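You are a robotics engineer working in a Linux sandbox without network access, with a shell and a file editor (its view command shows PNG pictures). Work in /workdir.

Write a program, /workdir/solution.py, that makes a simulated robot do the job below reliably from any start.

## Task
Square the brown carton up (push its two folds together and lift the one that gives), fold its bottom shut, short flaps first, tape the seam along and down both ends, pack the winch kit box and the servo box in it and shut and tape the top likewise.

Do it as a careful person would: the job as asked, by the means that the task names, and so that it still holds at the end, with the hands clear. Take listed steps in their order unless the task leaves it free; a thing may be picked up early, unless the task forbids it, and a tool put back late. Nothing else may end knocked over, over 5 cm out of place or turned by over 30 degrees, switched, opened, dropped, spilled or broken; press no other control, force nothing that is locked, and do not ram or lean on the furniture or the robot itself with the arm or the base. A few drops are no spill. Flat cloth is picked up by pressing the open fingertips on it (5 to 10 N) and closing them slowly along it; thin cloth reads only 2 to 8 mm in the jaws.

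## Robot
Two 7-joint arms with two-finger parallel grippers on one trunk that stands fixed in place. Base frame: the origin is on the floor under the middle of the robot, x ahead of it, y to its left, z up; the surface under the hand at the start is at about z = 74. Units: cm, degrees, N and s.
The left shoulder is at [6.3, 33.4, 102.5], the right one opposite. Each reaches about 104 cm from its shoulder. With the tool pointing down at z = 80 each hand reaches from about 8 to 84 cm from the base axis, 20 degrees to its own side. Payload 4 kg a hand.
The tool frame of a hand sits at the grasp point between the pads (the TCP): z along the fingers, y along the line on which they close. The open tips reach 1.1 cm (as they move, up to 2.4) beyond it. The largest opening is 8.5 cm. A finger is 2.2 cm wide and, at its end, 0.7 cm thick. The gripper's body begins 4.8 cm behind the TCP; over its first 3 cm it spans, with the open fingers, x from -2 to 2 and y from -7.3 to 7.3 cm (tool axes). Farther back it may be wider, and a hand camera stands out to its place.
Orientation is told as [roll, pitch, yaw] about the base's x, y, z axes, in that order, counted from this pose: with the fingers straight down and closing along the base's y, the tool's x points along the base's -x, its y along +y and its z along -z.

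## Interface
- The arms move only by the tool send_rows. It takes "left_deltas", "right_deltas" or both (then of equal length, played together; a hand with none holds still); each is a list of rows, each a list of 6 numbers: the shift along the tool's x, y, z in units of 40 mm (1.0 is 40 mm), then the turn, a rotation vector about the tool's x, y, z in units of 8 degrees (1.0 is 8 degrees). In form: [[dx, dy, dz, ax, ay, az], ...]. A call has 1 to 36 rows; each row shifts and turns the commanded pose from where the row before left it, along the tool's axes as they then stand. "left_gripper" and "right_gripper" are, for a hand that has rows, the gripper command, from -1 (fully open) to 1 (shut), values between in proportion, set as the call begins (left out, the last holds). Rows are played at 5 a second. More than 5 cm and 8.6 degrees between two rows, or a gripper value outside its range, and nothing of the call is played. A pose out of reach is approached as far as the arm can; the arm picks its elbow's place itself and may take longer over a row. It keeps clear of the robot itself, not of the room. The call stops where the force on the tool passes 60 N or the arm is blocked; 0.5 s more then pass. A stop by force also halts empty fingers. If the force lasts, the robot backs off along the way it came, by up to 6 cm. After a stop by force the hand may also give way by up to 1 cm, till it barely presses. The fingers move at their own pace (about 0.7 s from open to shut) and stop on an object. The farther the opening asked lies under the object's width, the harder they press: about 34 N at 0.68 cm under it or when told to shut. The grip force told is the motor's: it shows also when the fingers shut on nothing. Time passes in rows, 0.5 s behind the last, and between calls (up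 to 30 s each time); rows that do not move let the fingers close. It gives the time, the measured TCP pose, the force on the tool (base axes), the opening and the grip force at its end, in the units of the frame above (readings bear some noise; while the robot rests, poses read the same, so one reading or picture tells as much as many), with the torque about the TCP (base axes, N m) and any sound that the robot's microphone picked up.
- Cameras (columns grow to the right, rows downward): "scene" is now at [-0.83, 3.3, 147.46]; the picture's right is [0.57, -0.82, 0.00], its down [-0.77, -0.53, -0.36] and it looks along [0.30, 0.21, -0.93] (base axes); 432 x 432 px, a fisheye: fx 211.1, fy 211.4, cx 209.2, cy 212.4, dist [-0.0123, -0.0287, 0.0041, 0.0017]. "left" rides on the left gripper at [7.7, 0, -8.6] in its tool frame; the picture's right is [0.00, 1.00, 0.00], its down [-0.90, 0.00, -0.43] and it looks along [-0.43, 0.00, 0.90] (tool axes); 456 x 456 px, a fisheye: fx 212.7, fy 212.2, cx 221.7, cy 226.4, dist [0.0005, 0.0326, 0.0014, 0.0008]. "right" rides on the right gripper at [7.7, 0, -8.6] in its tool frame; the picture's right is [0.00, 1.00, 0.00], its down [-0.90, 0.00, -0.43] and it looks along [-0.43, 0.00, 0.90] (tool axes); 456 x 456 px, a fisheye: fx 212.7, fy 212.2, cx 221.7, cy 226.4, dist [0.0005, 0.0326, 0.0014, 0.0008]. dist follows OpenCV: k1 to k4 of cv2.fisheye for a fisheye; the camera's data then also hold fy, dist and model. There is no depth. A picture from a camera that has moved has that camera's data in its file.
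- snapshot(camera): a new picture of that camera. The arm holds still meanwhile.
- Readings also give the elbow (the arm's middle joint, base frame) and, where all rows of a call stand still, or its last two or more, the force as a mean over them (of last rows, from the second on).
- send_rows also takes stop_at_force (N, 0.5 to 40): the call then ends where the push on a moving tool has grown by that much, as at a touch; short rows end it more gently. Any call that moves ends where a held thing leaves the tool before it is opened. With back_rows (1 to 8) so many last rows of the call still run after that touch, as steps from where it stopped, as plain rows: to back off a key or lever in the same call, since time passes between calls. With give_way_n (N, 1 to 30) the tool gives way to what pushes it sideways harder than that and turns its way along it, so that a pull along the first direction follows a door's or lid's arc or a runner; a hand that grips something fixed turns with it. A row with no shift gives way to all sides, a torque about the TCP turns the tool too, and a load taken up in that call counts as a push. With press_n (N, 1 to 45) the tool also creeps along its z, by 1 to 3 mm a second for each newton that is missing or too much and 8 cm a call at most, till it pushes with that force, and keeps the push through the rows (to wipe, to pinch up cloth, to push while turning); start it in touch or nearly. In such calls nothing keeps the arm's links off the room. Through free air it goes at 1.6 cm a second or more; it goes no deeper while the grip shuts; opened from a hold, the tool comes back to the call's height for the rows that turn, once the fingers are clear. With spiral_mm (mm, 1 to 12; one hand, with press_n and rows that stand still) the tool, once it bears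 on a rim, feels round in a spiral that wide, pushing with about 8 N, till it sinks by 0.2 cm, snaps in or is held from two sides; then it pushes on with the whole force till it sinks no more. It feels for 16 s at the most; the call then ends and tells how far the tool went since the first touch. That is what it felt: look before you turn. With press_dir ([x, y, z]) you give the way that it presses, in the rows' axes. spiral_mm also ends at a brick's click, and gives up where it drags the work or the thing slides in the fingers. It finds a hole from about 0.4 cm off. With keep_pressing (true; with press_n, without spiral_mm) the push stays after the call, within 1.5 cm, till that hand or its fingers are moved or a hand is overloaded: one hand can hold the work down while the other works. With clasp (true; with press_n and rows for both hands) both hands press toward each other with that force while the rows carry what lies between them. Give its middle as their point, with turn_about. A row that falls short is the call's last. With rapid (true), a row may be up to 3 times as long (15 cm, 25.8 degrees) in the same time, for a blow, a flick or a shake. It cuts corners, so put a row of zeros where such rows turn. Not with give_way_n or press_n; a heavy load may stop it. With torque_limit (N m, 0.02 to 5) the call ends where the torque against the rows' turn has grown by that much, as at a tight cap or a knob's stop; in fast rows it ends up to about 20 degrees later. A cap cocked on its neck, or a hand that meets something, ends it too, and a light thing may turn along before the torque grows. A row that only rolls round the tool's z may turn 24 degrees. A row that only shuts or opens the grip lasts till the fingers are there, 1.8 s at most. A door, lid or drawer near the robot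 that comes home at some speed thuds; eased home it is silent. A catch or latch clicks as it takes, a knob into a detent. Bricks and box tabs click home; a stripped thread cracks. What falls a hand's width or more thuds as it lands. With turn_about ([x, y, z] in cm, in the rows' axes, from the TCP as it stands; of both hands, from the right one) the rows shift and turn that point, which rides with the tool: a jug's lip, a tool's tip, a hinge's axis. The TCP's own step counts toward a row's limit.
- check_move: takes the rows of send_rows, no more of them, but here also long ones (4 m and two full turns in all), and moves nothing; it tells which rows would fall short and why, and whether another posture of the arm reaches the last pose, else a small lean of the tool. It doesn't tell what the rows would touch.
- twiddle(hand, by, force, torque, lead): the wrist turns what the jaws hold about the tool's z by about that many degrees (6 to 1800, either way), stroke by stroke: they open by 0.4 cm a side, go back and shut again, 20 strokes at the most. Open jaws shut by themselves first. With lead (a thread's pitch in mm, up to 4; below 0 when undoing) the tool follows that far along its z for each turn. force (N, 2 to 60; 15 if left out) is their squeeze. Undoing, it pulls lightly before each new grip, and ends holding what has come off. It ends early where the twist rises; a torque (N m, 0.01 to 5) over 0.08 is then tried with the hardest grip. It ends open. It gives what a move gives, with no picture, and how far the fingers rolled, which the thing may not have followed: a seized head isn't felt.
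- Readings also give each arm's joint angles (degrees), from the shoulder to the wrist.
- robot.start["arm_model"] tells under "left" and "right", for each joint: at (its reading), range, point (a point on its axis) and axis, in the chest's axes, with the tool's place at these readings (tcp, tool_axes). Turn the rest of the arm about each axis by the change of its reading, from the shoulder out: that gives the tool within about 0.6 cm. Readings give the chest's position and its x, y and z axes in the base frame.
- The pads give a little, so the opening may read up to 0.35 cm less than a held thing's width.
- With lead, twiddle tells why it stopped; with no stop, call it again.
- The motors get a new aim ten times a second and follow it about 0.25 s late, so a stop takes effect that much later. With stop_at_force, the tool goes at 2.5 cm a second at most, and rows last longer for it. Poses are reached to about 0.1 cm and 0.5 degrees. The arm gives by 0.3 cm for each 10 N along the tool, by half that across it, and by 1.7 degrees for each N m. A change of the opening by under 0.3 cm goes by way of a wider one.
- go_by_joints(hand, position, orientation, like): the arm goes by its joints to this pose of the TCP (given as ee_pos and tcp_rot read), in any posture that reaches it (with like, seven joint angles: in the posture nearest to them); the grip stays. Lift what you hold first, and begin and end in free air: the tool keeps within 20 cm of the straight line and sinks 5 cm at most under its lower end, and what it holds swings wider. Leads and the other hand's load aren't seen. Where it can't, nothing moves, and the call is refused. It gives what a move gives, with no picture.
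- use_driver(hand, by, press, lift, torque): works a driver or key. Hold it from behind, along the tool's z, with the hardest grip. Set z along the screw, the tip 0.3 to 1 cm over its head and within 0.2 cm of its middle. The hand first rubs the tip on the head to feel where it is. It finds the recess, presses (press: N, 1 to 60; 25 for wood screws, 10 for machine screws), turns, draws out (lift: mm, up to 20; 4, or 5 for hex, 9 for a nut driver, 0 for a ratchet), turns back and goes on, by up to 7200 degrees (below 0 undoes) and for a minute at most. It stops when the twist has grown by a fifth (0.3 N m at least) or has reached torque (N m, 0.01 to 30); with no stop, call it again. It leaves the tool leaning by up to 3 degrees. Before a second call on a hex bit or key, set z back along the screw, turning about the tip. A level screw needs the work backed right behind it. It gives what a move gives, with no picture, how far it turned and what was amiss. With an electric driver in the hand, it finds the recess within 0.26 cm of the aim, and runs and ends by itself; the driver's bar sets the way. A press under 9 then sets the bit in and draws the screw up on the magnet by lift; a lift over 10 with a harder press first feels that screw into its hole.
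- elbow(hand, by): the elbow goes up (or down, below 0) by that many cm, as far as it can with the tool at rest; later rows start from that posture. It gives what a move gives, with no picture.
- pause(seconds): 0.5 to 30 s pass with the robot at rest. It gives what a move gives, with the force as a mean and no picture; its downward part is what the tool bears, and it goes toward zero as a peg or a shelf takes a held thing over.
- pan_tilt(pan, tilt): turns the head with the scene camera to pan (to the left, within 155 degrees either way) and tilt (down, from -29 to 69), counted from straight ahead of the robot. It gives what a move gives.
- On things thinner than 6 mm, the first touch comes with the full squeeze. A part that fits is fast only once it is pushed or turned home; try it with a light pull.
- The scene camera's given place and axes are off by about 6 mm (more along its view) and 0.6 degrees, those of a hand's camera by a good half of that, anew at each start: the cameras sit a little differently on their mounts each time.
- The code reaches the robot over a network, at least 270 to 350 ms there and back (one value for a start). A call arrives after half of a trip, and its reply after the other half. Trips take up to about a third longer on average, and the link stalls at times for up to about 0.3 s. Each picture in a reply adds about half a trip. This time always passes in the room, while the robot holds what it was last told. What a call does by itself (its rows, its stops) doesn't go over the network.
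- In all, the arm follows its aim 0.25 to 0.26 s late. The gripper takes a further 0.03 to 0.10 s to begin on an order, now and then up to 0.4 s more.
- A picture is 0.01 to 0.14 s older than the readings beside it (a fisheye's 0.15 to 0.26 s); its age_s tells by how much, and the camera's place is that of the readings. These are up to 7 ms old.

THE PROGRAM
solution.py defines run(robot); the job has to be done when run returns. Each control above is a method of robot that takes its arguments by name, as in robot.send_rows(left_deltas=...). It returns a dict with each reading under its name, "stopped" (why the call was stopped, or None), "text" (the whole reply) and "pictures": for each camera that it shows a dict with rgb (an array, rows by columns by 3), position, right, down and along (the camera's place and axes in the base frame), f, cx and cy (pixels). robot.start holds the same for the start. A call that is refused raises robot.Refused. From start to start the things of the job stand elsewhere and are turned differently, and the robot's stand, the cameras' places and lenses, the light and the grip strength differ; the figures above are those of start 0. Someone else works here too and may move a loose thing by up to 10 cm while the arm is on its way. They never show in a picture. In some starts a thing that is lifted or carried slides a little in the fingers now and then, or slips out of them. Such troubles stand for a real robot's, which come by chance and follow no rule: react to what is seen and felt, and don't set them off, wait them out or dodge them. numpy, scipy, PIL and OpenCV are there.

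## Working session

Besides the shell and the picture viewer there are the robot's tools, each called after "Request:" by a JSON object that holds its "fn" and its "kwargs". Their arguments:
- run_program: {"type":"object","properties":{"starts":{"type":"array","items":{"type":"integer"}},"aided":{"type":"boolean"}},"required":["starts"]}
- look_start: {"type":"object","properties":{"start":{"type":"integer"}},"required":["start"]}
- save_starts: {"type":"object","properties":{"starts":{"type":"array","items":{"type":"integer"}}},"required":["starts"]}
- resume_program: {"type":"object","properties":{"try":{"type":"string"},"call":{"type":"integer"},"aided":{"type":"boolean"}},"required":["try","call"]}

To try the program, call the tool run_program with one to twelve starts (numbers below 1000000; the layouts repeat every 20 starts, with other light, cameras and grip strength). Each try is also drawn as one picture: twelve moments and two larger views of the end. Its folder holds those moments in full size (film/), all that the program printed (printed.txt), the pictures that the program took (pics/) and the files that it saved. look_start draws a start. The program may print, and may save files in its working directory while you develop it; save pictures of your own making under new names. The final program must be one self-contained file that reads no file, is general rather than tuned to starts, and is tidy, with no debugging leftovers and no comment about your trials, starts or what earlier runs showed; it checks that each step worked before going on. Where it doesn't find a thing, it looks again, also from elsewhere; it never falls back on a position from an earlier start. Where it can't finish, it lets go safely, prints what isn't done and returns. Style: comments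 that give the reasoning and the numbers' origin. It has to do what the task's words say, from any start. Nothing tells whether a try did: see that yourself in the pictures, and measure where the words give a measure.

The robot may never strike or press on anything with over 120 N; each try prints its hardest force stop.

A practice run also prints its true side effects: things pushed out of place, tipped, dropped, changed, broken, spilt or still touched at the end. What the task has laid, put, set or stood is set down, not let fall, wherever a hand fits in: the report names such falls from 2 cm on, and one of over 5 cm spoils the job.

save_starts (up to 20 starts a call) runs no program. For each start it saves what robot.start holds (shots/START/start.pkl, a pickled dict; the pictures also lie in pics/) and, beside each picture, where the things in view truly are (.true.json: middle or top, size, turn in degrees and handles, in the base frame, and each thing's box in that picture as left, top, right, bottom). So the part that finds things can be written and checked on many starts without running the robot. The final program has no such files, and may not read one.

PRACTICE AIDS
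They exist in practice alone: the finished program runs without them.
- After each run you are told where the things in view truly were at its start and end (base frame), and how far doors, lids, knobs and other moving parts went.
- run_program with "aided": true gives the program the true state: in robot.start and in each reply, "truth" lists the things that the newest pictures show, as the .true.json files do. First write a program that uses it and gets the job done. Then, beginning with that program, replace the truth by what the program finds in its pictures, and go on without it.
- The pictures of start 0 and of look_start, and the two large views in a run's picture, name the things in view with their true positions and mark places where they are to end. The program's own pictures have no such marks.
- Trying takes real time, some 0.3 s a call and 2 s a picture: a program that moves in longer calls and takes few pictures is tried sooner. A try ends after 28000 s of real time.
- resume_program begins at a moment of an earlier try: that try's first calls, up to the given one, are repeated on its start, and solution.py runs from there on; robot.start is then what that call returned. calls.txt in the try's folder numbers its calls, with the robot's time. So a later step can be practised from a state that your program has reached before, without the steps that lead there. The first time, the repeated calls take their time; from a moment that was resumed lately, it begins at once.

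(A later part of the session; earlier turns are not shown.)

```bash
cd /workdir && cat src/p5*.py src/hook.py src/x_job.py rs.py
```

```text
# ------------------------------------------------- poses at the carton and gun

TIP = vec(0, 0, 2.4)                  # the end of the shut fingers, in tool axes
TIP_EDGE = vec(-1.1, 0, 2.4)          # its edge on the side away from the camera
FOLD = 18.5                           # from the flat carton's middle to a fold
SEAM_YAW = 6.0                        # the hand with the gun then passes inside its own shoulder


def outward(place, hand, walls):
    """The way from the carton's middle to this hand's one of its long or short walls."""
    way = place.across if walls == "long" else place.along
    return way if way[1] * SIDE[hand] > 0 else -way


def flap_pose(hinge, inward, angle, radius, lean, clear=0.0):
    """Shut fingertips on the outside of a flap that is folded inward by angle."""
    along, out = Z * cos(angle) + inward * sin(angle), Z * sin(angle) - inward * cos(angle)
    R = leaning(inward, lean)
    return putting(hinge + along * radius + out * (CARD / 2 + clear + 1.1 * abs(R[:, 0] @ out)),
                   R, TIP)


class Opening:
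    """Both hands' poses while the flat tube opens and its short walls rise by an angle.

    way runs from the fold that gives to the backed one. The backing finger draws the tube
    9 cm along as it opens, so that its middle stays where it is.
    """

    GAP, LEAN = 4.5, 25.0

    def __init__(self, fold, way):
        self.fold, self.way = fold, way

    @staticmethod
    def drawn(angle):
        return float(np.interp(angle, [20, 110], [0, 9]))

    def foot(self, angle):
        return self.fold - self.way * self.drawn(angle)

    def clearing(self):
        """The backing hand's way out from under the overhanging wall."""
        return [shifted(self.backing(112), 4 * self.way + 1.5 * Z),
                putting(self.fold + 6 * self.way + 14 * Z, leaning(-self.way, 25), TIP)]

    def backing(self, angle):
        """Leaning by 5 degrees, the finger touches the lower layer only and leaves the upper one
        free to rise; later it leans out of the overhanging wall's way."""
        lean = np.interp(angle, [70, 110], [5, 40])
        out = np.interp(angle, [45, 90, 115], [0, 0.35, 1])
        up = np.interp(angle, [0, 30], [-0.04, 0.1]) + 2.2 * sin(lean)
        return putting(self.foot(angle) + self.way * out + Z * up, leaning(-self.way, lean), TIP_EDGE)

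    def lifting(self, angle):
        """Half-open fingers astride the rising fold: the outer one pushes the short wall and the
        inner one bears on the top wall, so the fold cannot slip out from between them."""
        way = self.way
        crease = (self.foot(angle) - 22 * way + Z * CARD / 2
                  + WIDTH * (Z * sin(angle) - way * cos(angle)))
        below, slope = self.GAP * sin(self.LEAN) - CARD / 2, max(angle, 90 - self.LEAN)
        pad_end = crease - Z * below + way * (below * cos(slope) - CARD / 2) / sin(slope)
        # Short of square, a push on the top wall would lock the tube; beyond, it opens it.
        play = np.interp(angle, [85, 112], [0.5, -0.15])
        R = frame(way * sin(self.LEAN) - Z * cos(self.LEAN), X - way * way[0])
        outer = -np.sign(R[:, 1] @ way) * self.GAP / 2
        return putting(pad_end + play * Z, R, vec(0, outer, tip_length(self.GAP)))


CLASP_GAP = 5.0                       # wide enough for the two tips to steady the carton
LEVEL_CLASP = {LEFT: (180, 15), RIGHT: (0, 0)}    # the roll and sway that suit each wrist


def clasp_pose(middle, axis, hand, half, roll, sway):
    """Half-open fingertips on a wall; the camera is rolled about axis from straight up.

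    Both tips stay on the wall however the hand slants about its y. It slants so that the wrist
    rises over what lies on the table, and sways forward, away from its own shoulder.
    """
    out = axis * SIDE[hand]
    R = rot(axis, roll) @ frame(-out, Z)
    slant = np.clip((35 * Z + sway * np.cross(axis, Z)) @ R[:, 0], -36, 36)
    return putting(middle + out * (half + 1.1 * abs(sin(slant))), R @ rot(Y, -slant),
                   Z * tip_length(CLASP_GAP))


# The gun is held at the head of its handle, as near to its roller as can be. Leaning over the
# roll, the pads lie aslant and grip a longer piece of the handle; beyond 30 degrees the camera
# would touch the hub. All in the gun's own axes.
GRASP = vec(-5.0, -1.7, 3.5)
GRIP = DOWN @ rot(Y, 30) @ rot(Z, 180)
ROLLER, ROLLER_RADIUS = vec(14.1, -5.05, 2.9), 1.2
HELD_ROLLER = GRIP.T @ (ROLLER - GRASP)
HANDLE = 2.2


def gun_axes(yaw, slope=0.0, roll=0.0):
    """It points down by slope; a roll of 90 degrees stands it upright, roller below."""
    return rot(Z, yaw) @ rot(Y, slope) @ rot(X, roll)


def holding(gun):
    """The hand's pose for a pose of the gun, which is that of its roller."""
    return putting(gun.p, gun.R @ GRIP, HELD_ROLLER)


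def held_gun(hand):
    return Pose(hand.p + hand.R @ HELD_ROLLER, hand.R @ GRIP.T)


def raising(gun, bench):
    """Poses of the gun from lying flat to hanging on edge, to the right of the carton.

    Lifted flat, its weight would twist it between the pads with 0.3 N m, more than a weak grip
    bears. So its head stays on the table while it is drawn round, to bring the wrist within
    reach, and rolled on edge.
    """
    flat = gun.point(*ROLLER)
    foot = vec(min(flat[0], bench.x + 16), bench.y - 35, TABLE)
    poses = [Pose(flat, gun_axes(gun.yaw))]
    for slope, roll in ((2, 0), (6, 18), (11, 36), (16, 54), (20, 70)):
        R = gun_axes(-36, slope, roll)
        lean = vec(R[2, 2], math.hypot(R[0, 2], R[1, 2]))
        # It bears on the corner of its side plate first, then on the roller's rim.
        poses.append(Pose(foot + (max(lean @ (2.9, 0.5), lean @ (2.4, 1.2)) - 0.1) * Z, R))
    return poses + [Pose(foot + vec(-3, 4, 26), gun_axes(-36, 45, 85))]


class Seam:
    """Poses of the upright gun at a shut carton; s runs along the seam, away from the robot."""

    def __init__(self, place, top):
        self.yaw, self.middle = place.yaw, place.point(up=top)
        self.along, self.across = place.along, place.across

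    def pose(self, s, up, slope):
        return Pose(self.middle + self.along * s + Z * up, gun_axes(self.yaw, slope, 90))

    def where(self, gun):
        """The roller's s and its height over the carton's top."""
        return (gun.p - self.middle) @ self.along, gun.p[2] - self.middle[2]


def outline(place, half_along, half_across):
    return np.array([place.point(a * half_along, b * half_across)[:2]
                     for a, b in ((1, 1), (1, -1), (-1, -1), (-1, 1))], np.float32)


def glide(start, goal, count):
    """Places from start to goal, both included."""
    return [Place(*place) for place in np.linspace(start, goal, count)]


# ======================= DEV HOOK =======================
import pickle, time as _time, traceback, base64
np.set_printoptions(precision=2, suppress=True, linewidth=200)
def log(*a): print(*a, file=open('log.txt', 'a'))
class Spy:
    def __init__(s, r, n0=0):
        s._r = r; s.start = r.start; s.Refused = r.Refused; s.n = n0; s.last = r.start; s.tag = ''; s.truth = {}; s.seen = {}; s.verbose = True
        if 'arm_model' not in s.start: s.start = dict(s.start); s.start.update(ARM0)
    def __getattr__(s, name):
        f = getattr(s._r, name)
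        def g(**k):
            try: r = f(**k)
            except s.Refused as e: log('REFUSED', name, e); raise
            s.n += 1
            if 'left_ee_pos' in r: s.last = r
            if name == 'snapshot':
                tr = r.get('truth'); tr = tr['things'] if isinstance(tr, dict) else tr
                T = {t['name']: t for t in tr or []}; s.truth.update(T); s.seen = T
                pic = r['pictures'][k['camera']]
                if k['camera'] == 'scene': log(f'  #{s.n} look', truth_line({a: b for a, b in T.items() if a.startswith('brown')}))
                pickle.dump(dict(pic=pic, truth=T, cam=k['camera'], tag=s.tag, reading={a: b for a, b in s.last.items() if a.startswith(('left_', 'right_', 'time'))}), open(f"v{s.n:03d}_{s.tag}_{k['camera']}.pkl", 'wb'))
            elif name == 'check_move': s.verbose and log(f'  #{s.n} check', r['text'][:200])
            elif s.verbose:
                hs = [h for h in BOTH if h + '_deltas' in k or k.get('hand') == h]
                o = ' '.join(f'{a}={b}' for a, b in k.items() if a in ('press_n', 'stop_at_force', 'clasp', 'keep_pressing'))
                t = f"  #{s.n} {r.get('time_s', 0):.0f}s {name[:4]}{len(k.get(hs[0] + '_deltas', [])) if hs else ''} {o}"
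                for h in hs:
                    t += f" {h[0].upper()}{np.round(r[h + '_ee_pos'], 1).tolist()} F{r[h + '_wrist_force']} g{r[h + '_finger_gap']} q{np.round(r[h + '_joint angles']).astype(int).tolist()}".replace(', ', ',')
                ex = [l for l in r.get('text', '').split('\n') if l.strip() and not l.startswith(('left_', 'right_', 'time_s', 'chest', 'head', 'truth', 'left joints', 'right joints', 'stops so far'))]
                log(t, ('!! ' + ' | '.join(ex)[:230]) if ex else '')
            return r
        return g
def truth_line(T):
    s = ''
    for n, t in sorted(T.items()):
        if 'now' in t and n.startswith('brown') and abs(t['now']) > 2: s += n.replace('brown carton ', '').replace(' flap', '').replace('bottom', 'B').replace('top', 'T').replace(' wall', 'W').replace(' ', '') + f"={t['now']:.0f} "
    for n in ('brown carton', 'red tape gun', 'winch kit box', 'servo box'):
        if n in T: t = T[n]; s += f"| {n[:3]} {t['centre']} y{t['yaw']:.0f} t{t['tilt']} "
    return s
ARM0={'arm_model': {'left': {'at': [0.3, 34.49, -42.75, 70.79, 22.79, 83.01, 139.45], 'range': [[-175.0, 175.0], [-126.0, 126.0], [-175.0, 175.0], [2.0, 145.0], [-175.0, 175.0], [-117.0, 117.0], [-175.0, 175.0]], 'point': [[6.0, 33.0, -12.84], [6.0, 33.54, 0.0], [17.92, 34.11, 17.34], [29.47, 33.58, 34.92], [44.84, 19.67, 32.64], [52.82, 12.83, 31.35], [52.81, 12.81, 14.6]], 'axis': [[0.0, 0.0, -1.0], [0.0053, 1.0, 0.0], [0.5663, -0.003, 0.8242], [0.5634, 0.7313, -0.3844], [0.7544, -0.645, -0.1215], [0.6498, 0.7601, 0.0], [0.0001, -0.0001, -1.0]], 'slides': [False, False, False, False, False, False, False], 'tcp': [52.81, 12.81, 0.4], 'tool_axes': [[-1.0, -0.0004, -0.0001], [-0.0004, 1.0, -0.0001], [0.0001, -0.0001, -1.0]]}, 'right': {'at': [-39.38, 32.76, -79.32, 84.62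, 32.15, 88.76, 141.26], 'range': [[-175.0, 175.0], [-126.0, 126.0], [-175.0, 175.0], [2.0, 145.0], [-175.0, 175.0], [-117.0, 117.0], [-175.0, 175.0]], 'point': [[6.0, -33.0, -12.84], [5.66, -33.42, 0.0], [14.05, -41.13, 17.69], [22.52, -47.93, 35.72], [38.44, -34.46, 35.63], [46.69, -27.82, 35.41], [46.7, -27.8, 18.66]], 'axis': [[0.0, 0.0, 1.0], [0.6344, 0.773, 0.0], [-0.4182, 0.3433, -0.841], [-0.5212, 0.6675, 0.5317], [-0.7799, -0.6256, 0.0209], [-0.6257, 0.78, -0.0003], [-0.0008, -0.0002, 1.0]], 'slides': [False, False, False, False, False, False, False], 'tcp': [46.71, -27.8, 4.46], 'tool_axes': [[-1.0, 0.0, -0.0008], [0.0, 1.0, 0.0002], [0.0008, 0.0002, -1.0]]}}, 'chest position': [0.0, -0.01, 102.48]}
import sys as _sys, types as _types
_m = _sys.modules['sol'] = _types.ModuleType('sol')
for _c in (Pose, Place, Shape, Box): _c.__module__ = 'sol'; setattr(_m, _c.__name__, _c)
_sw = swapped_share
def swapped_share(a, b):
    x = _sw(a, b); log(f'  SWAP {x:.2f}'); return x
STATE = None
FIRST, LAST = 0, 99
def print(*a, **k):
    import builtins
    if 'file' in k: builtins.print(*a, **k)
    else: log('PRINT', *a)
def run(robot):
    r = Spy(robot)
    job = Job.__new__(Job)
    if STATE:
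        st = pickle.loads(base64.b64decode(STATE)); r.n = st['n']
        job.hands = Hands(r); job.eyes = Eyes.__new__(Eyes); job.eyes.hands = job.hands
        job.__dict__.update(st['job']); job.eyes.error, job.eyes.table = st['eyes']; job.hands.loaded = st['loaded']
    else: job.__init__(r)
    def spy_find(forms, guess, least, sight):
        t0 = _time.process_time(); fits = []
        for m in ('fit', 'search'):
            def wrapit(f, m=m):
                def g(*a):
                    x = f(*a); fits.append(f'{m[0]}{x.share:.2f}'); return x
                return g
            setattr(sight, m, wrapit(getattr(Sight, m).__get__(sight)))
        name = next(iter(forms.values())).name
        try: form, p = Job.find(job, forms, guess, least, sight)
        except Trouble: log(f'  SEE#{r.n} {name} NOT FOUND', *fits, ' TRUE', truth_line(r.seen)); raise
        log(f'  SEE#{r.n} {name} [{form}] {p.x:.2f},{p.y:.2f},{p.yaw:.1f}', *fits, f't{_time.process_time()-t0:.1f}  TRUE', truth_line(r.seen))
        return form, p
    job.find = spy_find
    for i, (name, step) in enumerate(job.steps()):
        if not FIRST <= i <= LAST: continue
        r.tag = f's{i:02d}'
        pickle.dump(dict(n=r.n, job={k: v for k, v in job.__dict__.items() if k not in ('hands', 'eyes', 'find') and not callable(v)}, eyes=(job.eyes.error, job.eyes.table), loaded=job.hands.loaded), open(f'state{i:02d}.pkl', 'wb'))
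        log(f'== {i} {name} call {r.n} t={r.last.get("time_s", 0):.0f}')
        try: ok = job.attempt(step)
        except Exception as e: ok = False; log(traceback.format_exc())
        if not ok:
            log('FAILED', name)
            for c in Eyes.CAMERAS: job.hands.picture(c)
            log(truth_line(r.truth)); return
    log(f'== END t={r.last.get("time_s", 0):.0f}', truth_line(r.truth))
    if LAST >= 15:
        r.tag = 'end'; H = job.hands; c = job.carton
        for sgn in (1, -1):
            try:
                w = c.along * sgn
                H.reach({LEFT: [Pose(c.point(sgn * 13, 2, 24), frame(-Z * cos(15) - w * sin(15), w + 0.6 * c.across))]}, {LEFT: OPEN})
                H.picture(LEFT)
            except Trouble as e: log('inspect', e)
        job.watch()
#!/usr/bin/env python3
"""rs.py [rundir step] [last]: builds solution.py (dev), resuming at a step"""
import sys,glob,base64,re,subprocess
a=sys.argv[1:]; x=open('/workdir/src/x_job.py').read()
if len(a)>=2:
    d=glob.glob(f'/workdir/runs/{a[0]}*')[0]; raw=open(f'{d}/state{int(a[1]):02d}.pkl','rb').read()
    x=x.replace('STATE = None',f'STATE = {base64.b64encode(raw)!r}').replace('FIRST, LAST = 0, 99',f'FIRST, LAST = {a[1]}, {a[2] if len(a)>2 else 99}')
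    print(d,[l for l in open(d+'/log.txt') if l.startswith(f'== {int(a[1])} ')])
elif a: x=x.replace('FIRST, LAST = 0, 99',f'FIRST, LAST = 0, {a[0]}')
open('/workdir/tmp/x_run.py','w').write(x); subprocess.run(['/workdir/bd.sh','tmp/x_run.py'])
```

```bash
cd /workdir && sed -n 1,400p src/p6*.py
```

```text
# ------------------------------------------------------------------- the job

class Job:
    """The steps. Each checks its own result, and each can be begun again after a mishap."""

    def __init__(self, robot):
        self.hands = Hands(robot)
        self.eyes = Eyes(self.hands)
        self.tries = 0                # how often the present step has failed
        self.pan = None
        self.edge = None              # x of the table's front edge
        self.bench = None             # where the carton is worked on
        self.carton = None
        self.forms = {0: flat_carton()}   # how the carton may look now, by what each look means
        self.form = 0
        self.on_flaps = True          # it stands on its open flaps, bottom up
        self.boxes = {}               # the places of those not yet packed
        self.gun = self.gun_home = None
        self.put_back = None          # puts down what a hand holds

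    # ---- looking

    def watch_pose(self, hand):
        """Up at the side, where the camera sees the carton past the fingers."""
        ahead = (0, -7, 6)[self.tries % 3]
        return Pose(self.bench.point(up=34) + vec(ahead, 24 * SIDE[hand], 0),
                    leaning(-SIDE[hand] * Y, 40))

    def turn_head(self):
        """Each new try looks from elsewhere."""
        pan = (-10, 12, -32)[self.tries % 3]
        if pan != self.pan:
            self.hands.call("pan_tilt", pan=pan, tilt=55)
            self.pan = pan

    def watch(self, *hands):
        self.turn_head()
        self.hands.reach({hand: [self.watch_pose(hand)] for hand in hands or BOTH})

    def withdraw(self, by, height=31):
        """Each hand moves off by its shift and rises over the flaps."""
        goals = {}
        for hand, shift in by.items():
            off = shifted(self.hands.aim[hand], shift)
            goals[hand] = [off, Pose(at_height(off.p, max(off.p[2], TABLE + height)), off.R)]
        self.hands.move(goals, step=3)

    def find(self, forms, guess, least, sight):
        """Looks near a thing's last place, then on the whole table; gives its form and place."""
        for near in [guess, None] if guess else [None]:
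            fits = {form: sight.fit(shape, near) if near else sight.search(shape)
                    for form, shape in forms.items()}
            form = max(fits, key=lambda form: fits[form].evidence * abs(fits[form].share))
            if fits[form].share >= least:
                return form, fits[form].place
        raise Trouble(f"the {forms[form].name} is not seen as it should be")

    def find_carton(self, guess=None, sight=None):
        guess = guess or self.carton
        self.form, place = self.find(self.forms, guess, 0.6, sight or self.eyes.look())
        self.carton = place.turned_near(guess.yaw if guess else 90)
        return self.carton

    def find_box(self, box, sight):
        name = box.shape.name
        self.boxes[name] = self.find({0: box.shape}, self.boxes.get(name), 0.15, sight)[1]
        return self.boxes[name]

    def find_gun(self, sight):
        self.gun = self.find({0: GUN}, self.gun, 0.45, sight)[1]
        return self.gun

    def still_there(self, *cameras):
        """A last look before touching the carton: somebody may have moved it meanwhile."""
        before = self.carton
        now = self.find_carton(sight=self.eyes.look(*cameras))
        if now.distance(before) > 1.5 or abs(now.yaw - before.yaw) > 6:
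            raise Trouble("the carton has been moved")

    def survey(self):
        self.turn_head()
        ahead, aside = ((40, 0), (50, -10), (34, 7))[self.tries % 3]
        self.hands.reach({LEFT: [Pose(vec(ahead, 26 + aside, TABLE + 32), leaning(-Y, 12))],
                          RIGHT: [Pose(vec(ahead, -48 - aside, TABLE + 32), leaning(Y, 12))]})
        sight = self.eyes.look()
        self.eyes.align_scene(sight, self.forms[0], self.find_carton(sight=sight))
        self.find_carton(sight=sight)
        self.find_gun(sight)
        for box in (WINCH, SERVO):
            self.find_box(box, sight)
        self.edge = sight.table_edge()
        # Near the edge, for the gun needs room behind the carton; nearer than 41 the arm
        # folds up too far. The carton needs 24 cm from its middle to the gun's to turn round.
        self.bench = Place(float(np.clip(self.edge + 20, 41, 45)), max(-14.0, self.gun.y + 24), 90.0)

    # ---- the boxes

    def box_grasp(self, box, place, ahead=0.0):
        """Across the box, 2.2 cm down its sides; its middle lies ahead toward the camera."""
        return putting(place.point(up=box.height - 2.2), frame(-Z, place.along),
                       vec(ahead, 0, tip_length(box.width)))

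    def pick(self, box, ahead, onward):
        """Takes a box with the left hand; onward gives the later poses for a grasp's place."""
        hands, name = self.hands, box.shape.name

        def plan(place):
            grasp = self.box_grasp(box, place, ahead)
            # From aside, on a side within easy reach, the camera sees the box without glare.
            aside = min((8 * place.along, 12 * place.across, -12 * place.across),
                        key=lambda by: np.linalg.norm(grasp.p + by - self.bench.point(along=40)))
            return [shifted(grasp, 14 * Z + aside), grasp] + onward(place)

        for _ in range(4):
            seen = self.boxes[name]
            place = max((seen.turned_near(0), seen.turned_near(180)),
                        key=lambda way: hands.lasting(LEFT, plan(way))[0] + 12 * cos(way.yaw))
            hands.reach({LEFT: plan(place)}, {LEFT: box.width + 2.4})
            if self.find_box(box, self.eyes.look("scene", LEFT)).distance(seen) < 2.5:
                break
        place = self.boxes[name].turned_near(place.yaw)
        grasp = self.box_grasp(box, place, ahead)
        hands.move({LEFT: [shifted(grasp, 10 * Z), shifted(grasp, 4 * Z)]})
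        if hands.move({LEFT: grasp}, step=0.5, stop_at_force=5):
            raise Trouble(f"a finger met the {name}")
        # A box that has been dropped may lie on its narrow side.
        self.grip(LEFT, (box.height - 0.5, box.width + 0.5), name)

        def put_back():
            here = hands.aim[LEFT]
            hands.move({LEFT: [Pose(at_height(pose.p, TABLE + 26), pose.R) for pose in (here, grasp)]
                        + [shifted(grasp, 6 * Z)]}, step=3)
            self.set_down(LEFT, grasp, box.width + 2)

        self.put_back = put_back
        return place

    def grip(self, hand, widths, name):
        self.hands.jaws({hand: SHUT})
        if not widths[0] < self.hands.gap(hand) < widths[1]:
            raise Trouble(f"the {name} is not in the fingers")
        self.hands.loaded.add(hand)

    def set_down(self, hand, pose, gap):
        """Lowers the load till it bears, and lets go. One that has slid in the fingers or tipped
        hangs up to 4 cm lower, and a firmer push sets it level."""
        hands = self.hands
        hands.move({hand: shifted(pose, 5 * Z)}, step=0.5, stop_at_force=5)
        if hands.pose(hand).p[2] > pose.p[2] + 5.5:
            raise Trouble("something is in the way of setting down")
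        hands.move({hand: shifted(pose, 0.8 * Z)}, step=0.3, stop_at_force=8)
        if hands.force(hand)[2] < 4:
            hands.move({hand: shifted(pose, -1.2 * Z)}, step=0.15, stop_at_force=3)
        hands.loaded.discard(hand)
        hands.jaws({hand: gap})

    def free_spot(self, box, zone):
        """The nearest place on bare table where the box and the fingers round it have room."""
        here = self.boxes[box.shape.name]
        grid = level_grid((self.edge, self.bench.x + 19), (self.bench.y, 42), TABLE, 1.0)
        free = np.any([np.isin(view.classes(grid), (PLAIN, BRIGHT, SHADE))
                       for view in self.eyes.look("scene", LEFT).views], axis=0).astype(np.uint8)
        other = next(place for place in self.boxes.values() if place is not here)
        for shape, value in ((outline(here, box.length / 2 + 2, box.width / 2 + 2), 1),
                             (outline(other, WINCH.length / 2, WINCH.width / 2), 0), (zone, 0)):
            cv2.fillConvexPoly(free, np.rint(shape - grid[0, 0, :2]).astype(np.int32)[:, ::-1], value)
        room = cv2.distanceTransform(np.pad(free, 1), cv2.DIST_L2, 5)[1:-1, 1:-1]
        lack = np.maximum(box.length / 2 + 3 - room, 0)
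        cost = 30 * lack + np.linalg.norm(grid - here.point(), axis=2)
        x, y, _ = grid[np.unravel_index(cost.argmin(), cost.shape)]
        return Place(x, y, here.yaw)

    def make_room(self):
        """Sets the boxes aside where they lie in the way of the flat carton or the left finger."""
        goal = self.flat_goal()
        shapes = [outline(place, FOLD + 1, TUBE + 1) for place in glide(self.carton, goal, 5)[1:]]
        zone = cv2.convexHull(np.vstack(shapes + [outline(goal, FOLD + 5, 4)]))[:, 0]
        for box in (WINCH, SERVO):
            name = box.shape.name
            if not cv2.intersectConvexConvex(
                    zone, outline(self.boxes[name], box.length / 2, box.width / 2))[0]:
                continue
            spot = self.free_spot(box, zone)
            place = self.pick(box, 0, lambda way: [self.box_grasp(box, spot._replace(yaw=way.yaw))])
            start, end = (self.box_grasp(box, at._replace(yaw=place.yaw)) for at in (place, spot))
            self.hands.move({LEFT: [shifted(start, 6 * Z), shifted(end, 6 * Z)]}, step=2)
            self.set_down(LEFT, end, box.width + 2)
            self.boxes[name] = spot
            self.withdraw({LEFT: 5 * Z}, 17)
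            self.watch(LEFT)

    # ---- squaring up

    def flat_goal(self):
        """Flat, it needs more room from the gun: a finger has to get behind its fold."""
        return self.bench._replace(y=max(self.bench.y + 1.5, self.gun.y + FOLD + 12))

    def lay_straight(self):
        """Slides the flat carton to the bench under two fingertips."""
        hands, goal = self.hands, self.flat_goal()

        def tips(hand, place, up):
            out = outward(place, hand, "short")
            return putting(place.point(up=up) + 12 * out, leaning(-out, 0), TIP)

        for _ in range(4):
            if self.carton.distance(goal) < 2 and abs(self.carton.yaw - goal.yaw) < 4:
                return
            hands.reach({hand: [tips(hand, self.carton, 18), tips(hand, self.carton, 1),
                                tips(hand, goal, 1)] for hand in BOTH}, dict.fromkeys(BOTH, SHUT))
            self.still_there()
            start = self.carton
            hands.move({hand: tips(hand, start, 3) for hand in BOTH})
            hands.move({hand: tips(hand, start, 0.5) for hand in BOTH}, step=0.3, stop_at_force=3)
            hands.play({hand: [hands.aim[hand]] * 4 for hand in BOTH}, press_n=11)
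            hands.follow({hand: [tips(hand, place, 1) for place in glide(start, goal, 30)]
                          for hand in BOTH}, press_n=11)
            self.withdraw(dict.fromkeys(BOTH, 2 * Z), 18)
            self.find_carton(guess=goal)
        raise Trouble("the flat carton did not follow")

    def push_fold(self, hand, way, *stages):
        """Feels for the fold, then pushes it in and lifts it: a rise and a force for each stage."""
        hands = self.hands
        if not hands.shift({hand: 5 * way}, step=0.3, stop_at_force=4):
            raise Trouble("the carton's fold was not felt")
        for rise, force in stages:
            here = hands.aim[hand]
            hands.press(hand, between(here, shifted(here, rise * Z), 0.25), way, force)

    def break_creases(self, tube, lifter, backer):
        """One fingertip backs a fold; the other hand pushes the opposite fold in and lifts it."""
        hands, way, back = self.hands, tube.way, tube.backing(0)
        push = putting(tube.fold - way * (2 * FOLD + 2) + 0.87 * Z, leaning(way, 7), TIP_EDGE)
        astride = shifted(tube.lifting(7), -2 * way)
        hands.reach({lifter: [shifted(push, 17 * Z), push, astride, tube.lifting(70),
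                              tube.lifting(135)],
                     backer: [shifted(back, 17 * Z), back, tube.backing(70)] + tube.clearing()},
                    dict.fromkeys(BOTH, SHUT))
        self.still_there()
        down = {backer: shifted(back, 1.2 * way), lifter: push}
        hands.move({hand: shifted(pose, 2.5 * Z) for hand, pose in down.items()})
        if hands.move(down, step=0.4, stop_at_force=6) and hands.pose(backer).p[2] > back.p[2] + 0.3:
            raise Trouble("a finger came down on the carton")
        hands.move({backer: back, lifter: push}, step=0.5)
        # The creases break at about 25 N, and only under an upright finger; once they are open,
        # a light push keeps the fold on it. Let go, the fold stays some 3 cm up.
        self.push_fold(lifter, way, (2.5, 28), (3.5, 8))
        hands.shift({lifter: -2.5 * Z - 2.5 * way}, step=0.7)
        hands.move({lifter: [shifted(hands.aim[lifter], 4 * Z), shifted(astride, 6 * Z)]},
                   {lifter: Opening.GAP})
        hands.move({lifter: astride}, step=1)
        self.push_fold(lifter, way, (4.3, 9))

    def square_up(self):
        """Card springs back: only when bent on to about 135 degrees does the tube rest square."""
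        hands, angle = self.hands, self.form
        if angle >= 80:
            return
        if angle == 0:
            self.make_room()
            self.lay_straight()
            # Which fold gives does not show; if one has twice refused, the other is tried.
            self.carton = self.carton.turned_near(-90 if self.tries == 2 else 90)
        way = self.carton.along
        backer, lifter = BOTH if way[1] > 0 else BOTH[::-1]
        if angle == 0:
            tube = Opening(self.carton.point(FOLD), way)
            self.break_creases(tube, lifter, backer)
        else:
            tube = Opening(self.carton.point(LENGTH / 2 + Opening.drawn(angle)), way)
            ready = {backer: shifted(tube.backing(angle), 1.5 * way),
                     lifter: shifted(tube.lifting(angle - 12), Z - way)}
            hands.reach({backer: [shifted(ready[backer], 22 * Z), ready[backer]] + tube.clearing(),
                         lifter: [shifted(ready[lifter], 14 * Z), ready[lifter], tube.lifting(135)]},
                        {backer: SHUT, lifter: Opening.GAP})
            self.still_there()
            hands.move(ready, step=1.5)
        self.forms = {0: flat_carton(), **{a: lying_carton(a) for a in (25, 45, 62, 74, 90)}}
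        self.carton = Place(*(tube.fold - 19 * way)[:2], self.carton.yaw)
        angles = np.arange(max(angle - 6, 24), 113, 2.5)
        if hands.move({backer: list(map(tube.backing, angles)),
                       lifter: list(map(tube.lifting, angles))}, stop_at_force=25):
            raise Trouble("the carton did not open")
        aside, above = tube.clearing()
        hands.play({lifter: [tube.lifting(a) for a in range(113, 121)],
                    backer: between(hands.aim[backer], aside, 0.8)})
        hands.move({backer: above})
        hands.play({lifter: [tube.lifting(a) for a in np.arange(121, 141, 1.2)]}, stop_at_force=12)
        hands.move({lifter: [tube.lifting(a) for a in range(130, 84, -2)]})
        self.withdraw({lifter: 3 * Z - 2 * way, backer: 2 * way}, 26)
        self.watch()
        self.find_carton()
        if self.form < 80:
            raise Trouble(f"the carton sprang back to {self.form} degrees")

    # ---- turning

    def carry(self, walls, heights, goal, roll, grips, arrived=lambda: None):
        """Clasps the carton between two walls, rolls it in the air and sets it down at goal.

        The hands begin and end at the two heights; grips gives each hand's first roll and sway.
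        """
        hands, start = self.hands, self.carton
        half = (WIDTH if walls == "long" else LENGTH) / 2 + CARD / 2

        def pose(hand, place, up, rolled, clear=0.0):
            first, sway = grips[hand]
            return clasp_pose(place.point(up=up), outward(place, LEFT, walls), hand,
                              half + clear, first + rolled, sway)

        # No corner is more than 16 cm from the axis of a roll.
        high = 17.5 if roll else heights[0] + 1.5
        way = ([(place, up, 0) for place, up in zip(glide(start, goal, 10),
                                                    np.linspace(heights[0], high, 10))]
               + [(goal, high, part) for part in np.linspace(0, roll, abs(roll) // 5 + 1)[1:]]
               + [(goal, up, roll) for up in np.r_[np.linspace(high, heights[1] + 1, 7),
                                                   heights[1] + vec(0.7, 0.4, 0.15, -0.1)]])
        off = [(goal, heights[1], roll, 3), (goal, 27, roll, 4)]
        hands.reach({hand: [pose(hand, *stage) for stage in
                            [(start, 27, 0, 3), way[0] + (3,)] + way[::4] + off]
                     for hand in (RIGHT, LEFT)}, dict.fromkeys(BOTH, CLASP_GAP))
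        self.still_there()
        hands.move({hand: pose(hand, *way[0], 3) for hand in BOTH}, step=2.5)
        hands.move({hand: pose(hand, *way[0], -1.5) for hand in BOTH}, step=0.4, stop_at_force=2.5)
        hands.play({hand: [hands.aim[hand]] * 4 for hand in BOTH}, clasp=True, press_n=8)
        spans = [np.linalg.norm(at(LEFT).p - at(RIGHT).p)
                 for at in (hands.pose, lambda hand: pose(hand, *way[0]))]
        if abs(spans[0] - spans[1]) > 1.5:
            raise Trouble("the carton is not between the hands")
        paths = {hand: [pose(hand, *stage) for stage in way] for hand in BOTH}
        try:
            hands.follow(paths, clasp=True, press_n=8)
        except Trouble:
            last = nearest(paths[RIGHT], hands.pose(RIGHT))
            hands.follow({hand: path[last::-1] for hand, path in paths.items()},
                         clasp=True, press_n=8)
            raise
        self.carton = goal
        arrived()
        hands.shift({hand: 3 * outward(goal, hand, walls) for hand in BOTH}, step=0.7)
        hands.move({hand: pose(hand, *off[1]) for hand in BOTH}, step=3)
        self.watch()
        self.find_carton()

    def expect(self, short=0.0, long=0.0):
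        """From now on the standing carton's upper flaps are folded by these angles."""
        self.forms = {"standing": standing_carton(self.on_flaps, short, long)}

    def stand_up(self):
        """A quarter turn stands the tube on one end's flaps, with the other end's flaps up."""
        if self.form != "standing":
            self.forms = {"lying": lying_carton(), "standing": standing_carton(True)}
            self.carry("short", (WIDTH / 2, TUBE), self.bench, 90, LEVEL_CLASP)
        if self.form != "standing":
            raise Trouble("the carton does not stand")
        self.expect()

    def turn_over(self):
        """Half a turn onto the taped bottom, square to the robot. Held 2.5 cm from the open
        rim, it starts and ends high enough for the hands."""
        def arrived():
            self.on_flaps = False
            self.expect()

        if self.on_flaps:
            self.carry("long", (FLAP + 2.5, rim_height(False) - 2.5),
                       self.bench._replace(yaw=0), -180,
                       {LEFT: (220, 28), RIGHT: (180, 10)}, arrived)

    def seam_place(self):
        """At the top the hand works 7 cm lower, which takes more room behind and less before."""
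        nearer = 0 if self.on_flaps else np.clip(self.bench.x - self.edge - 17.5, 0, 3)
        return self.bench._replace(x=self.bench.x - nearer, yaw=SEAM_YAW)

    def swivel(self, goal):
        """Turns the standing carton on the spot by a long flap, so both hands face a flap."""
        # The flap in hand goes between the side that faces the robot and the right side.
        hands, start = self.hands, self.carton.turned_near(-40)

        def pinch(place):
            return Pose(place.point(0, -WIDTH / 2, rim_height(self.on_flaps) + 4.5),
                        frame(-Z, place.along))

        path = [pinch(place) for place in glide(start, goal, 30)]
        hands.reach({RIGHT: [shifted(path[0], 12 * Z)] + path[::4]}, {RIGHT: 5.5})
        self.still_there()
        hands.move({RIGHT: shifted(path[0], 6 * Z)})
        if hands.move({RIGHT: path[0]}, step=0.5, stop_at_force=4):
            raise Trouble("a finger met the flap's edge")
        hands.jaws({RIGHT: SHUT})
        hands.play({RIGHT: path})
        self.carton = goal
        hands.jaws({RIGHT: 4})
        self.withdraw({RIGHT: 7 * Z})
        self.watch()
        if abs(self.find_carton().yaw - goal.yaw) > 8 or self.carton.distance(goal) > 3:
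            raise Trouble("the carton did not follow")
```

```bash
cd /workdir && sed -n 400,743p src/p6*.py
```

```text
    # ---- flaps

    def fold(self, walls, radius, leans, angle, rests):
        """Folds two opposite flaps at once, so that their pushes on the light carton cancel.

        rests gives the short and the long flaps' angles before and after, by these flaps' own.
        """
        hands, carton = self.hands, self.carton
        half = (WIDTH if walls == "long" else LENGTH) / 2
        rim = rim_height(self.on_flaps) + (0.1 if walls == "long" else -0.25)

        def poses(hand, angles, clear=0.0):
            out = outward(carton, hand, walls)
            return [flap_pose(carton.point(up=rim) + out * half, -out, a, radius,
                              np.interp(a, [100, 165], leans), clear) for a in angles]

        ready = {hand: poses(hand, [0], 3)[0] for hand in BOTH}
        hands.reach({hand: [shifted(ready[hand], 9 * Z), ready[hand]] + poses(hand, [90, angle])
                     for hand in (RIGHT, LEFT)}, dict.fromkeys(BOTH, SHUT))
        self.still_there()
        self.forms = {key: standing_carton(self.on_flaps, *flaps) for key, flaps in rests.items()}
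        hands.move(ready, step=2)
        angles = np.linspace(0, angle, int(angle / 4.6))
        jammed = hands.move({hand: poses(hand, angles) for hand in BOTH}, stop_at_force=14)
        reached = min(angles[nearest(poses(hand, angles), hands.pose(hand))] for hand in BOTH)
        # Back the way they came, as far as the flaps spring up.
        back = np.linspace(reached, max(reached - 70, 0), 10)
        hands.move({hand: poses(hand, back) for hand in BOTH})
        self.withdraw({hand: 3 * Z + 3 * outward(carton, hand, walls) for hand in BOTH})
        self.watch()
        self.find_carton()
        if jammed and reached < angle - 12 or not self.form:
            raise Trouble(f"the {walls} flaps did not go down")
        self.expect(*rests[self.form])

    def fold_short(self):
        """They spring back by 64 degrees; from 160 they rest flat, under the long flaps' way."""
        self.fold("short", 5.5, (20, 3), 171, {a: (a, 0) for a in (0, 95)})

    def fold_long(self):
        """They stop on the short flaps and spring back to 50 degrees."""
        self.fold("long", 5.0, (30, 30), 96, {a: (95, a) for a in (0, 45)})

    def spread_flaps(self):
        """Bends the long flaps outward: hand and camera are a little wider than the carton."""
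        hands, carton = self.hands, self.carton

        def tip(hand, out, up):
            way = outward(carton, hand, "long")
            return putting(carton.point(up=rim_height(False) + up) + out * way, leaning(-way, 25), TIP)

        hands.reach({hand: [tip(hand, 8, 17), tip(hand, 4, 5), tip(hand, 8, 5)]
                     for hand in (RIGHT, LEFT)}, dict.fromkeys(BOTH, SHUT))
        self.still_there()
        hands.move({hand: tip(hand, 4, 9) for hand in BOTH})
        # Pushed out by 21 degrees, they rest at 11 and give 1.5 cm a side.
        hands.move({hand: [tip(hand, 4, 5), tip(hand, 8, 5), tip(hand, 5, 5), tip(hand, 5, 9)]
                    for hand in BOTH}, step=0.6)
        self.withdraw(dict.fromkeys(BOTH, 2 * Z))
        self.watch()
        self.expect(0, -11)
        self.find_carton()

    # ---- packing

    def pack(self, box, on):
        """Sets a box crosswise in the middle, where the short flaps can swing down past it."""
        hands = self.hands
        # The hand spans 5.5 cm behind the fingers and 8.4 toward the camera: centre that span.
        ahead = 1.45

        def inside(way):
            place = self.carton._replace(yaw=self.carton.yaw + 90).turned_near(way)
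            pose = shifted(self.box_grasp(box, place, ahead), (CARD + on) * Z)
            return [Pose(at_height(pose.p, TABLE + 26), pose.R), pose]

        def carry(place):
            """Up and beside the carton. The camera then turns to the side that it is nearer to."""
            grasp = self.box_grasp(box, place, ahead)
            return ([shifted(grasp, 7 * Z), Pose(self.bench.point(along=27, up=26), grasp.R)]
                    + inside(math.copysign(90, wrap(place.yaw))))

        def packed():
            """Whether a patch of the box's colour, a quarter of its top, shows in the carton."""
            sight = self.eyes.look()
            self.find_carton(sight=sight)
            return sight.colour_inside(box.shape.colour, self.carton) > box.length * box.width / 8

        if not (self.tries and packed()):
            place = self.pick(box, ahead, carry)
            hands.move({LEFT: carry(place)[:2]}, step=2)
            self.find_carton(sight=self.eyes.look("scene", RIGHT))
            over, down = carry(place)[2:]
            hands.move({LEFT: over}, step=2, turn=6)
            self.set_down(LEFT, down, box.width + 1.2)
            hands.move({LEFT: over}, step=1.5)
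            self.withdraw({LEFT: 0 * Z})
            self.watch()
            if not packed():
                raise Trouble(f"the {box.shape.name} is not seen in the carton")

    # ---- the tape gun

    def seam(self):
        return Seam(self.carton, rim_height(self.on_flaps) + 0.3)

    def gun_path(self, poses, step, turn):
        return through(self.hands.aim[RIGHT], *map(holding, poses),
                       step=step, turn=turn, pivot=HELD_ROLLER)

    def steer(self, poses, step=3.0, turn=6.0, **options):
        """Moves the gun through these poses of its own."""
        return self.hands.play({RIGHT: self.gun_path(poses, step, turn)}, **options)

    def over_seam(self):
        """Where the gun waits: 3 cm higher than the tips of the half-open flaps."""
        return self.seam().pose(10, 9, 84)

    def take_gun(self):
        hands, seam = self.hands, self.seam()
        for _ in range(4):
            seen = self.gun
            poses = raising(seen, self.bench) + [self.over_seam(), seam.pose(13, -5, 84),
                                                 seam.pose(-11, 1, 78), seam.pose(-12, -3, 44),
                                                 seam.pose(-13, -5, 55)]
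            # Less aslant than at the grasp, the hand's camera sees the whole gun.
            above = Pose(seen.point(*GRASP) + 16 * Z, gun_axes(seen.yaw, -15) @ GRIP)
            hands.reach({RIGHT: [above] + list(map(holding, poses))}, {RIGHT: 5.5})
            if self.find_gun(self.eyes.look("scene", RIGHT)).distance(seen) < 2.5:
                break
        flat, *rolled, hanging = raising(self.gun, self.bench)
        hands.move({RIGHT: shifted(holding(flat), 5 * Z)})
        if hands.move({RIGHT: holding(flat)}, step=0.5, stop_at_force=5):
            raise Trouble("a finger met the tape gun")
        self.grip(RIGHT, (HANDLE - 0.4, HANDLE + 0.4), "tape gun")
        self.gun_home = self.gun_home or self.gun
        self.put_back = self.put_gun_back
        seated = self.eyes.view(RIGHT)
        self.steer(rolled, 2, 4)
        self.steer([shifted(rolled[-1], 6 * Z), hanging])
        return seated

    def lift_gun(self):
        """Off the carton and up; tape that is not cut tears on the way."""
        seam, gun = self.seam(), held_gun(self.hands.pose(RIGHT))
        s, up = seam.where(gun)
        if abs((gun.p - seam.middle) @ seam.across) > 5 or up > 8:
            return
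        self.hands.at_rest(RIGHT)
        slope = max(math.degrees(math.asin(-gun.R[2, 0])), 44)
        if up < 0 and abs(s) > LENGTH / 2 - 2:
            s += math.copysign(2.5, s)
            self.steer([seam.pose(s, up, slope), seam.pose(s, 2, slope)], 1.5, 4)
        self.steer([seam.pose(np.clip(s, -12, 15), 9, 80)], 1.5, 4)

    def put_gun_back(self):
        hands = self.hands
        flat, *rolled, hanging = raising(self.gun_home, self.bench)
        here = held_gun(hands.pose(RIGHT))
        if np.linalg.norm((here.p - self.carton.point())[:2]) < 22:
            top = self.over_seam().p[2]
            self.steer([Pose(at_height(pose.p, top), pose.R) for pose in (here, hanging)])
        self.steer([shifted(rolled[-1], 8 * Z), shifted(rolled[-1], 4 * Z)])
        self.steer(rolled[-1:], 0.5, stop_at_force=4)
        self.steer(rolled[::-1] + [flat], 2, 4)
        hands.loaded.discard(RIGHT)
        self.gun = self.gun_home
        hands.jaws({RIGHT: 5.5})
        self.withdraw({RIGHT: 5 * Z}, 22)

    # ---- taping

    def hold_poses(self, seam):
        """Open left fingertips on the flaps, the hand leaning out of the gun's way: first a finger
        on each flap, near the seam's end; then both on the left flap, by its hinge."""
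        def hold(point, inward, lean, gap):
            pose = putting(point, leaning(inward, lean), vec(1.1, 0, tip_length(gap)))
            return Pose(pose.p, pose.R @ rot(Z, 180))

        return (hold(seam.middle - 6.5 * seam.along, unit(seam.along - seam.across), 20, 8),
                hold(seam.middle + 5.8 * seam.across, -seam.across, 35, 7))

    def roller(self, seam):
        return seam.where(held_gun(self.hands.pose(RIGHT)))

    def bear(self, seam, push, force, give):
        """Brings the roller to bear on a face that gives by so much; tells where it touched.

        The push builds up by only 1 mm a second for each newton missing, and rolling off too
        early would tear the tape.
        """
        hands = self.hands
        if not hands.shift({RIGHT: 3.5 * push}, step=0.25, stop_at_force=2.5):
            raise Trouble("the roller did not meet the carton")
        touch = self.roller(seam)
        hands.press(RIGHT, [shifted(hands.aim[RIGHT], give * push)] * 14, push, force)
        return touch

    def roll(self, seam, s, up, slope, push, force, step=0.4):
        """Rolls to s or up, whichever is given, pressing the roller on along push.

        Tells whether the tape was heard to rip off its roll, which it does every 2.3 cm.
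        """
        hands, now, before = self.hands, self.roller(seam), self.hands.count("rip")
        goal = seam.pose(now[0] if s is None else s, now[1] if up is None else up, slope)
        hands.press(RIGHT, self.gun_path([goal], step, 3), push, force)
        if (held_gun(hands.pose(RIGHT)).p - goal.p) @ push > 2.5 or hands.gap(RIGHT) > HANDLE + 0.8:
            raise Trouble("the roller has left its way")
        return hands.count("rip") > before

    def lay_strip(self, seated):
        """One strip: up the far wall, along the seam toward the robot and down the near wall.

        Tape sticks where the roller presses with about 5 N, and bridges 2 cm without. Pushed
        across its length, the gun pries the fingers open (at 5 cm times the grip force), so it
        points at each face as nearly as the room round the carton allows.
        """
        hands, seam = self.hands, self.seam()
        along, across, radius = seam.along, seam.across, ROLLER_RADIUS
        astride, aside = self.hold_poses(seam)
        leaving = [shifted(aside, 3 * Z), shifted(aside, 12 * Z + 10 * across)]
        self.steer([self.over_seam(), seam.pose(15, 9, 86)])
        hands.reach({LEFT: [shifted(astride, 12 * Z + 18 * across), shifted(astride, 12 * Z), astride,
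                            aside, *leaving, self.watch_pose(LEFT)]}, {LEFT: 8})
        self.still_there("scene", LEFT)
        hands.move({LEFT: [shifted(astride, 12 * Z), shifted(astride, 6 * Z)]})
        hands.move({LEFT: astride}, step=0.4, stop_at_force=14)
        hands.press(LEFT, [hands.aim[LEFT]] * 4, -Z, 14, keep_pressing=True)
        if swapped_share(seated, self.eyes.view(RIGHT)) > 0.25:
            raise Trouble("the tape gun has slid in the fingers")

        self.steer([seam.pose(14.5, -1, 86), seam.pose(13.6, -5.2, 86)], 2)
        hands.heard.clear()
        far = self.bear(seam, -along, 7, 0.6)[0] - radius
        if abs(far - LENGTH / 2) > 1.5:
            raise Trouble("the far wall is not where it was seen")
        near = far - LENGTH - CARD + 0.1
        stuck = [self.roll(seam, None, -0.5, 86, -along, 7)]
        hands.shift({RIGHT: 2.8 * Z}, step=0.5)
        hands.at_rest(RIGHT)
        # It lands well inside the edge, or the push would squeeze it back off.
        self.steer([seam.pose(far - 1.3, 2.3, 82)], 0.5)
        self.bear(seam, -Z, 8, 0)
        self.roll(seam, far - 6.8, None, 82, -Z, 8, 0.6)

        # These 7 cm of tape hold the flaps, so the left hand can leave the seam.
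        hands.jaws({LEFT: OPEN})
        hands.shift({LEFT: 5 * Z}, step=1.5)
        hands.move({LEFT: [shifted(hands.aim[LEFT], 12 * across + 3 * Z),
                           shifted(aside, 5 * Z + 5 * across), shifted(aside, Z)]}, {LEFT: 7}, step=3)
        hands.press(LEFT, [hands.aim[LEFT]] * 7, -Z, 14, keep_pressing=True)
        hands.press(RIGHT, [hands.aim[RIGHT]] * 6, -Z, 8)
        stuck.append(self.roll(seam, near + 0.5, None, 78, -Z, 8, 0.6))

        # In a hop round the edge, past the lip that the long flaps' ends make there.
        top = self.roller(seam)[1] - radius
        hands.shift({RIGHT: 0.9 * Z}, step=0.5)
        hands.at_rest(RIGHT)
        for slope in (24, 29, 34, 39, 44):
            hop = [seam.pose(near - 1, top + 1.6, 50), seam.pose(near - 1.9, top + 0.3, slope),
                   seam.pose(near - 1.9, top - 1.4, slope)]
            if hands.reaches(RIGHT, self.gun_path(hop + [shifted(hop[-1], -4 * Z)], 2, 6)):
                break
        self.steer(hop, 1.5, 5)
        self.bear(seam, along, 7, 0.3)
        stuck.append(self.roll(seam, None, top - 5.4, slope, along, 7))
        torn = hands.count("snap")

        # At a slope of about 50 degrees the blade meets the wall and cuts.
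        for slope in (44, *range(49, 66, 4)):
            self.roll(seam, None, None, slope, along, 5, 1.0)
            if hands.count("snap") > torn:
                break
        cut = hands.count("snap") > torn
        self.lift_gun()
        self.eyes.view(RIGHT)  #DEV
        hands.move({LEFT: leaving}, step=1.5)
        self.watch(LEFT)
        return all(stuck) and cut and not torn

    def tape(self):
        goal = self.seam_place()
        self.forms = {a: standing_carton(self.on_flaps, 95, a) for a in (45, 90)}
        if self.carton.distance(goal) > 3 or abs(self.carton.yaw - goal.yaw) > 8:
            height = rim_height(self.on_flaps) - 2.5
            self.carry("long", (height, height), goal, 0, LEVEL_CLASP)
        if not self.tries:
            self.gun_home = None
        seated = self.take_gun()
        self.find_carton(sight=self.eyes.look("scene", LEFT))
        whole = self.lay_strip(seated)
        self.put_gun_back()
        self.watch()
        self.find_carton()
        if not whole or self.form != 90:
            raise Trouble("the strip of tape is not whole")
        self.expect(95, 90)

    # ---- the whole

    def steps(self):
        def shut(end):
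            return [(f"fold the {end}'s short flaps", self.fold_short),
                    ("turn the seam toward the robot", lambda: self.swivel(self.seam_place())),
                    (f"fold the {end}'s long flaps", self.fold_long),
                    (f"tape the {end}", self.tape)]

        return ([("find the things", self.survey), ("square the carton up", self.square_up),
                 ("stand the carton up", self.stand_up)]
                + shut("bottom")
                + [("turn the carton over", self.turn_over), ("spread the flaps", self.spread_flaps),
                   ("pack the winch kit box", lambda: self.pack(WINCH, 0.0)),
                   ("pack the servo box", lambda: self.pack(SERVO, WINCH.height)),
                   ("turn the short flaps toward the hands",
                    lambda: self.swivel(self.bench._replace(yaw=-90)))]
                + shut("top"))

    def let_go(self):
        """Brings both hands clear from wherever a step broke off; a load is put down first."""
        hands = self.hands
        if RIGHT in hands.loaded:
            self.lift_gun()
        for hand in sorted(set(BOTH) - hands.loaded):
            if hands.gap(hand) > 0.15 and hands.reading[hand + "_grip_force"] > 5:
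                hands.jaws({hand: min(hands.gap(hand) + 2, OPEN)})
            self.withdraw({hand: -4 * hands.pose(hand).R[:, 2]})
        if hands.loaded:
            self.put_back()
        if self.bench:
            self.watch()

    def attempt(self, step):
        """Does a step; after a mishap it clears the hands, looks afresh and begins again."""
        for self.tries in range(4):
            try:
                if self.tries and self.bench:
                    self.let_go()
                    self.find_carton()
                step()
                return True
            except Trouble as trouble:
                print(f"Trouble: {trouble}.")
        return False
```

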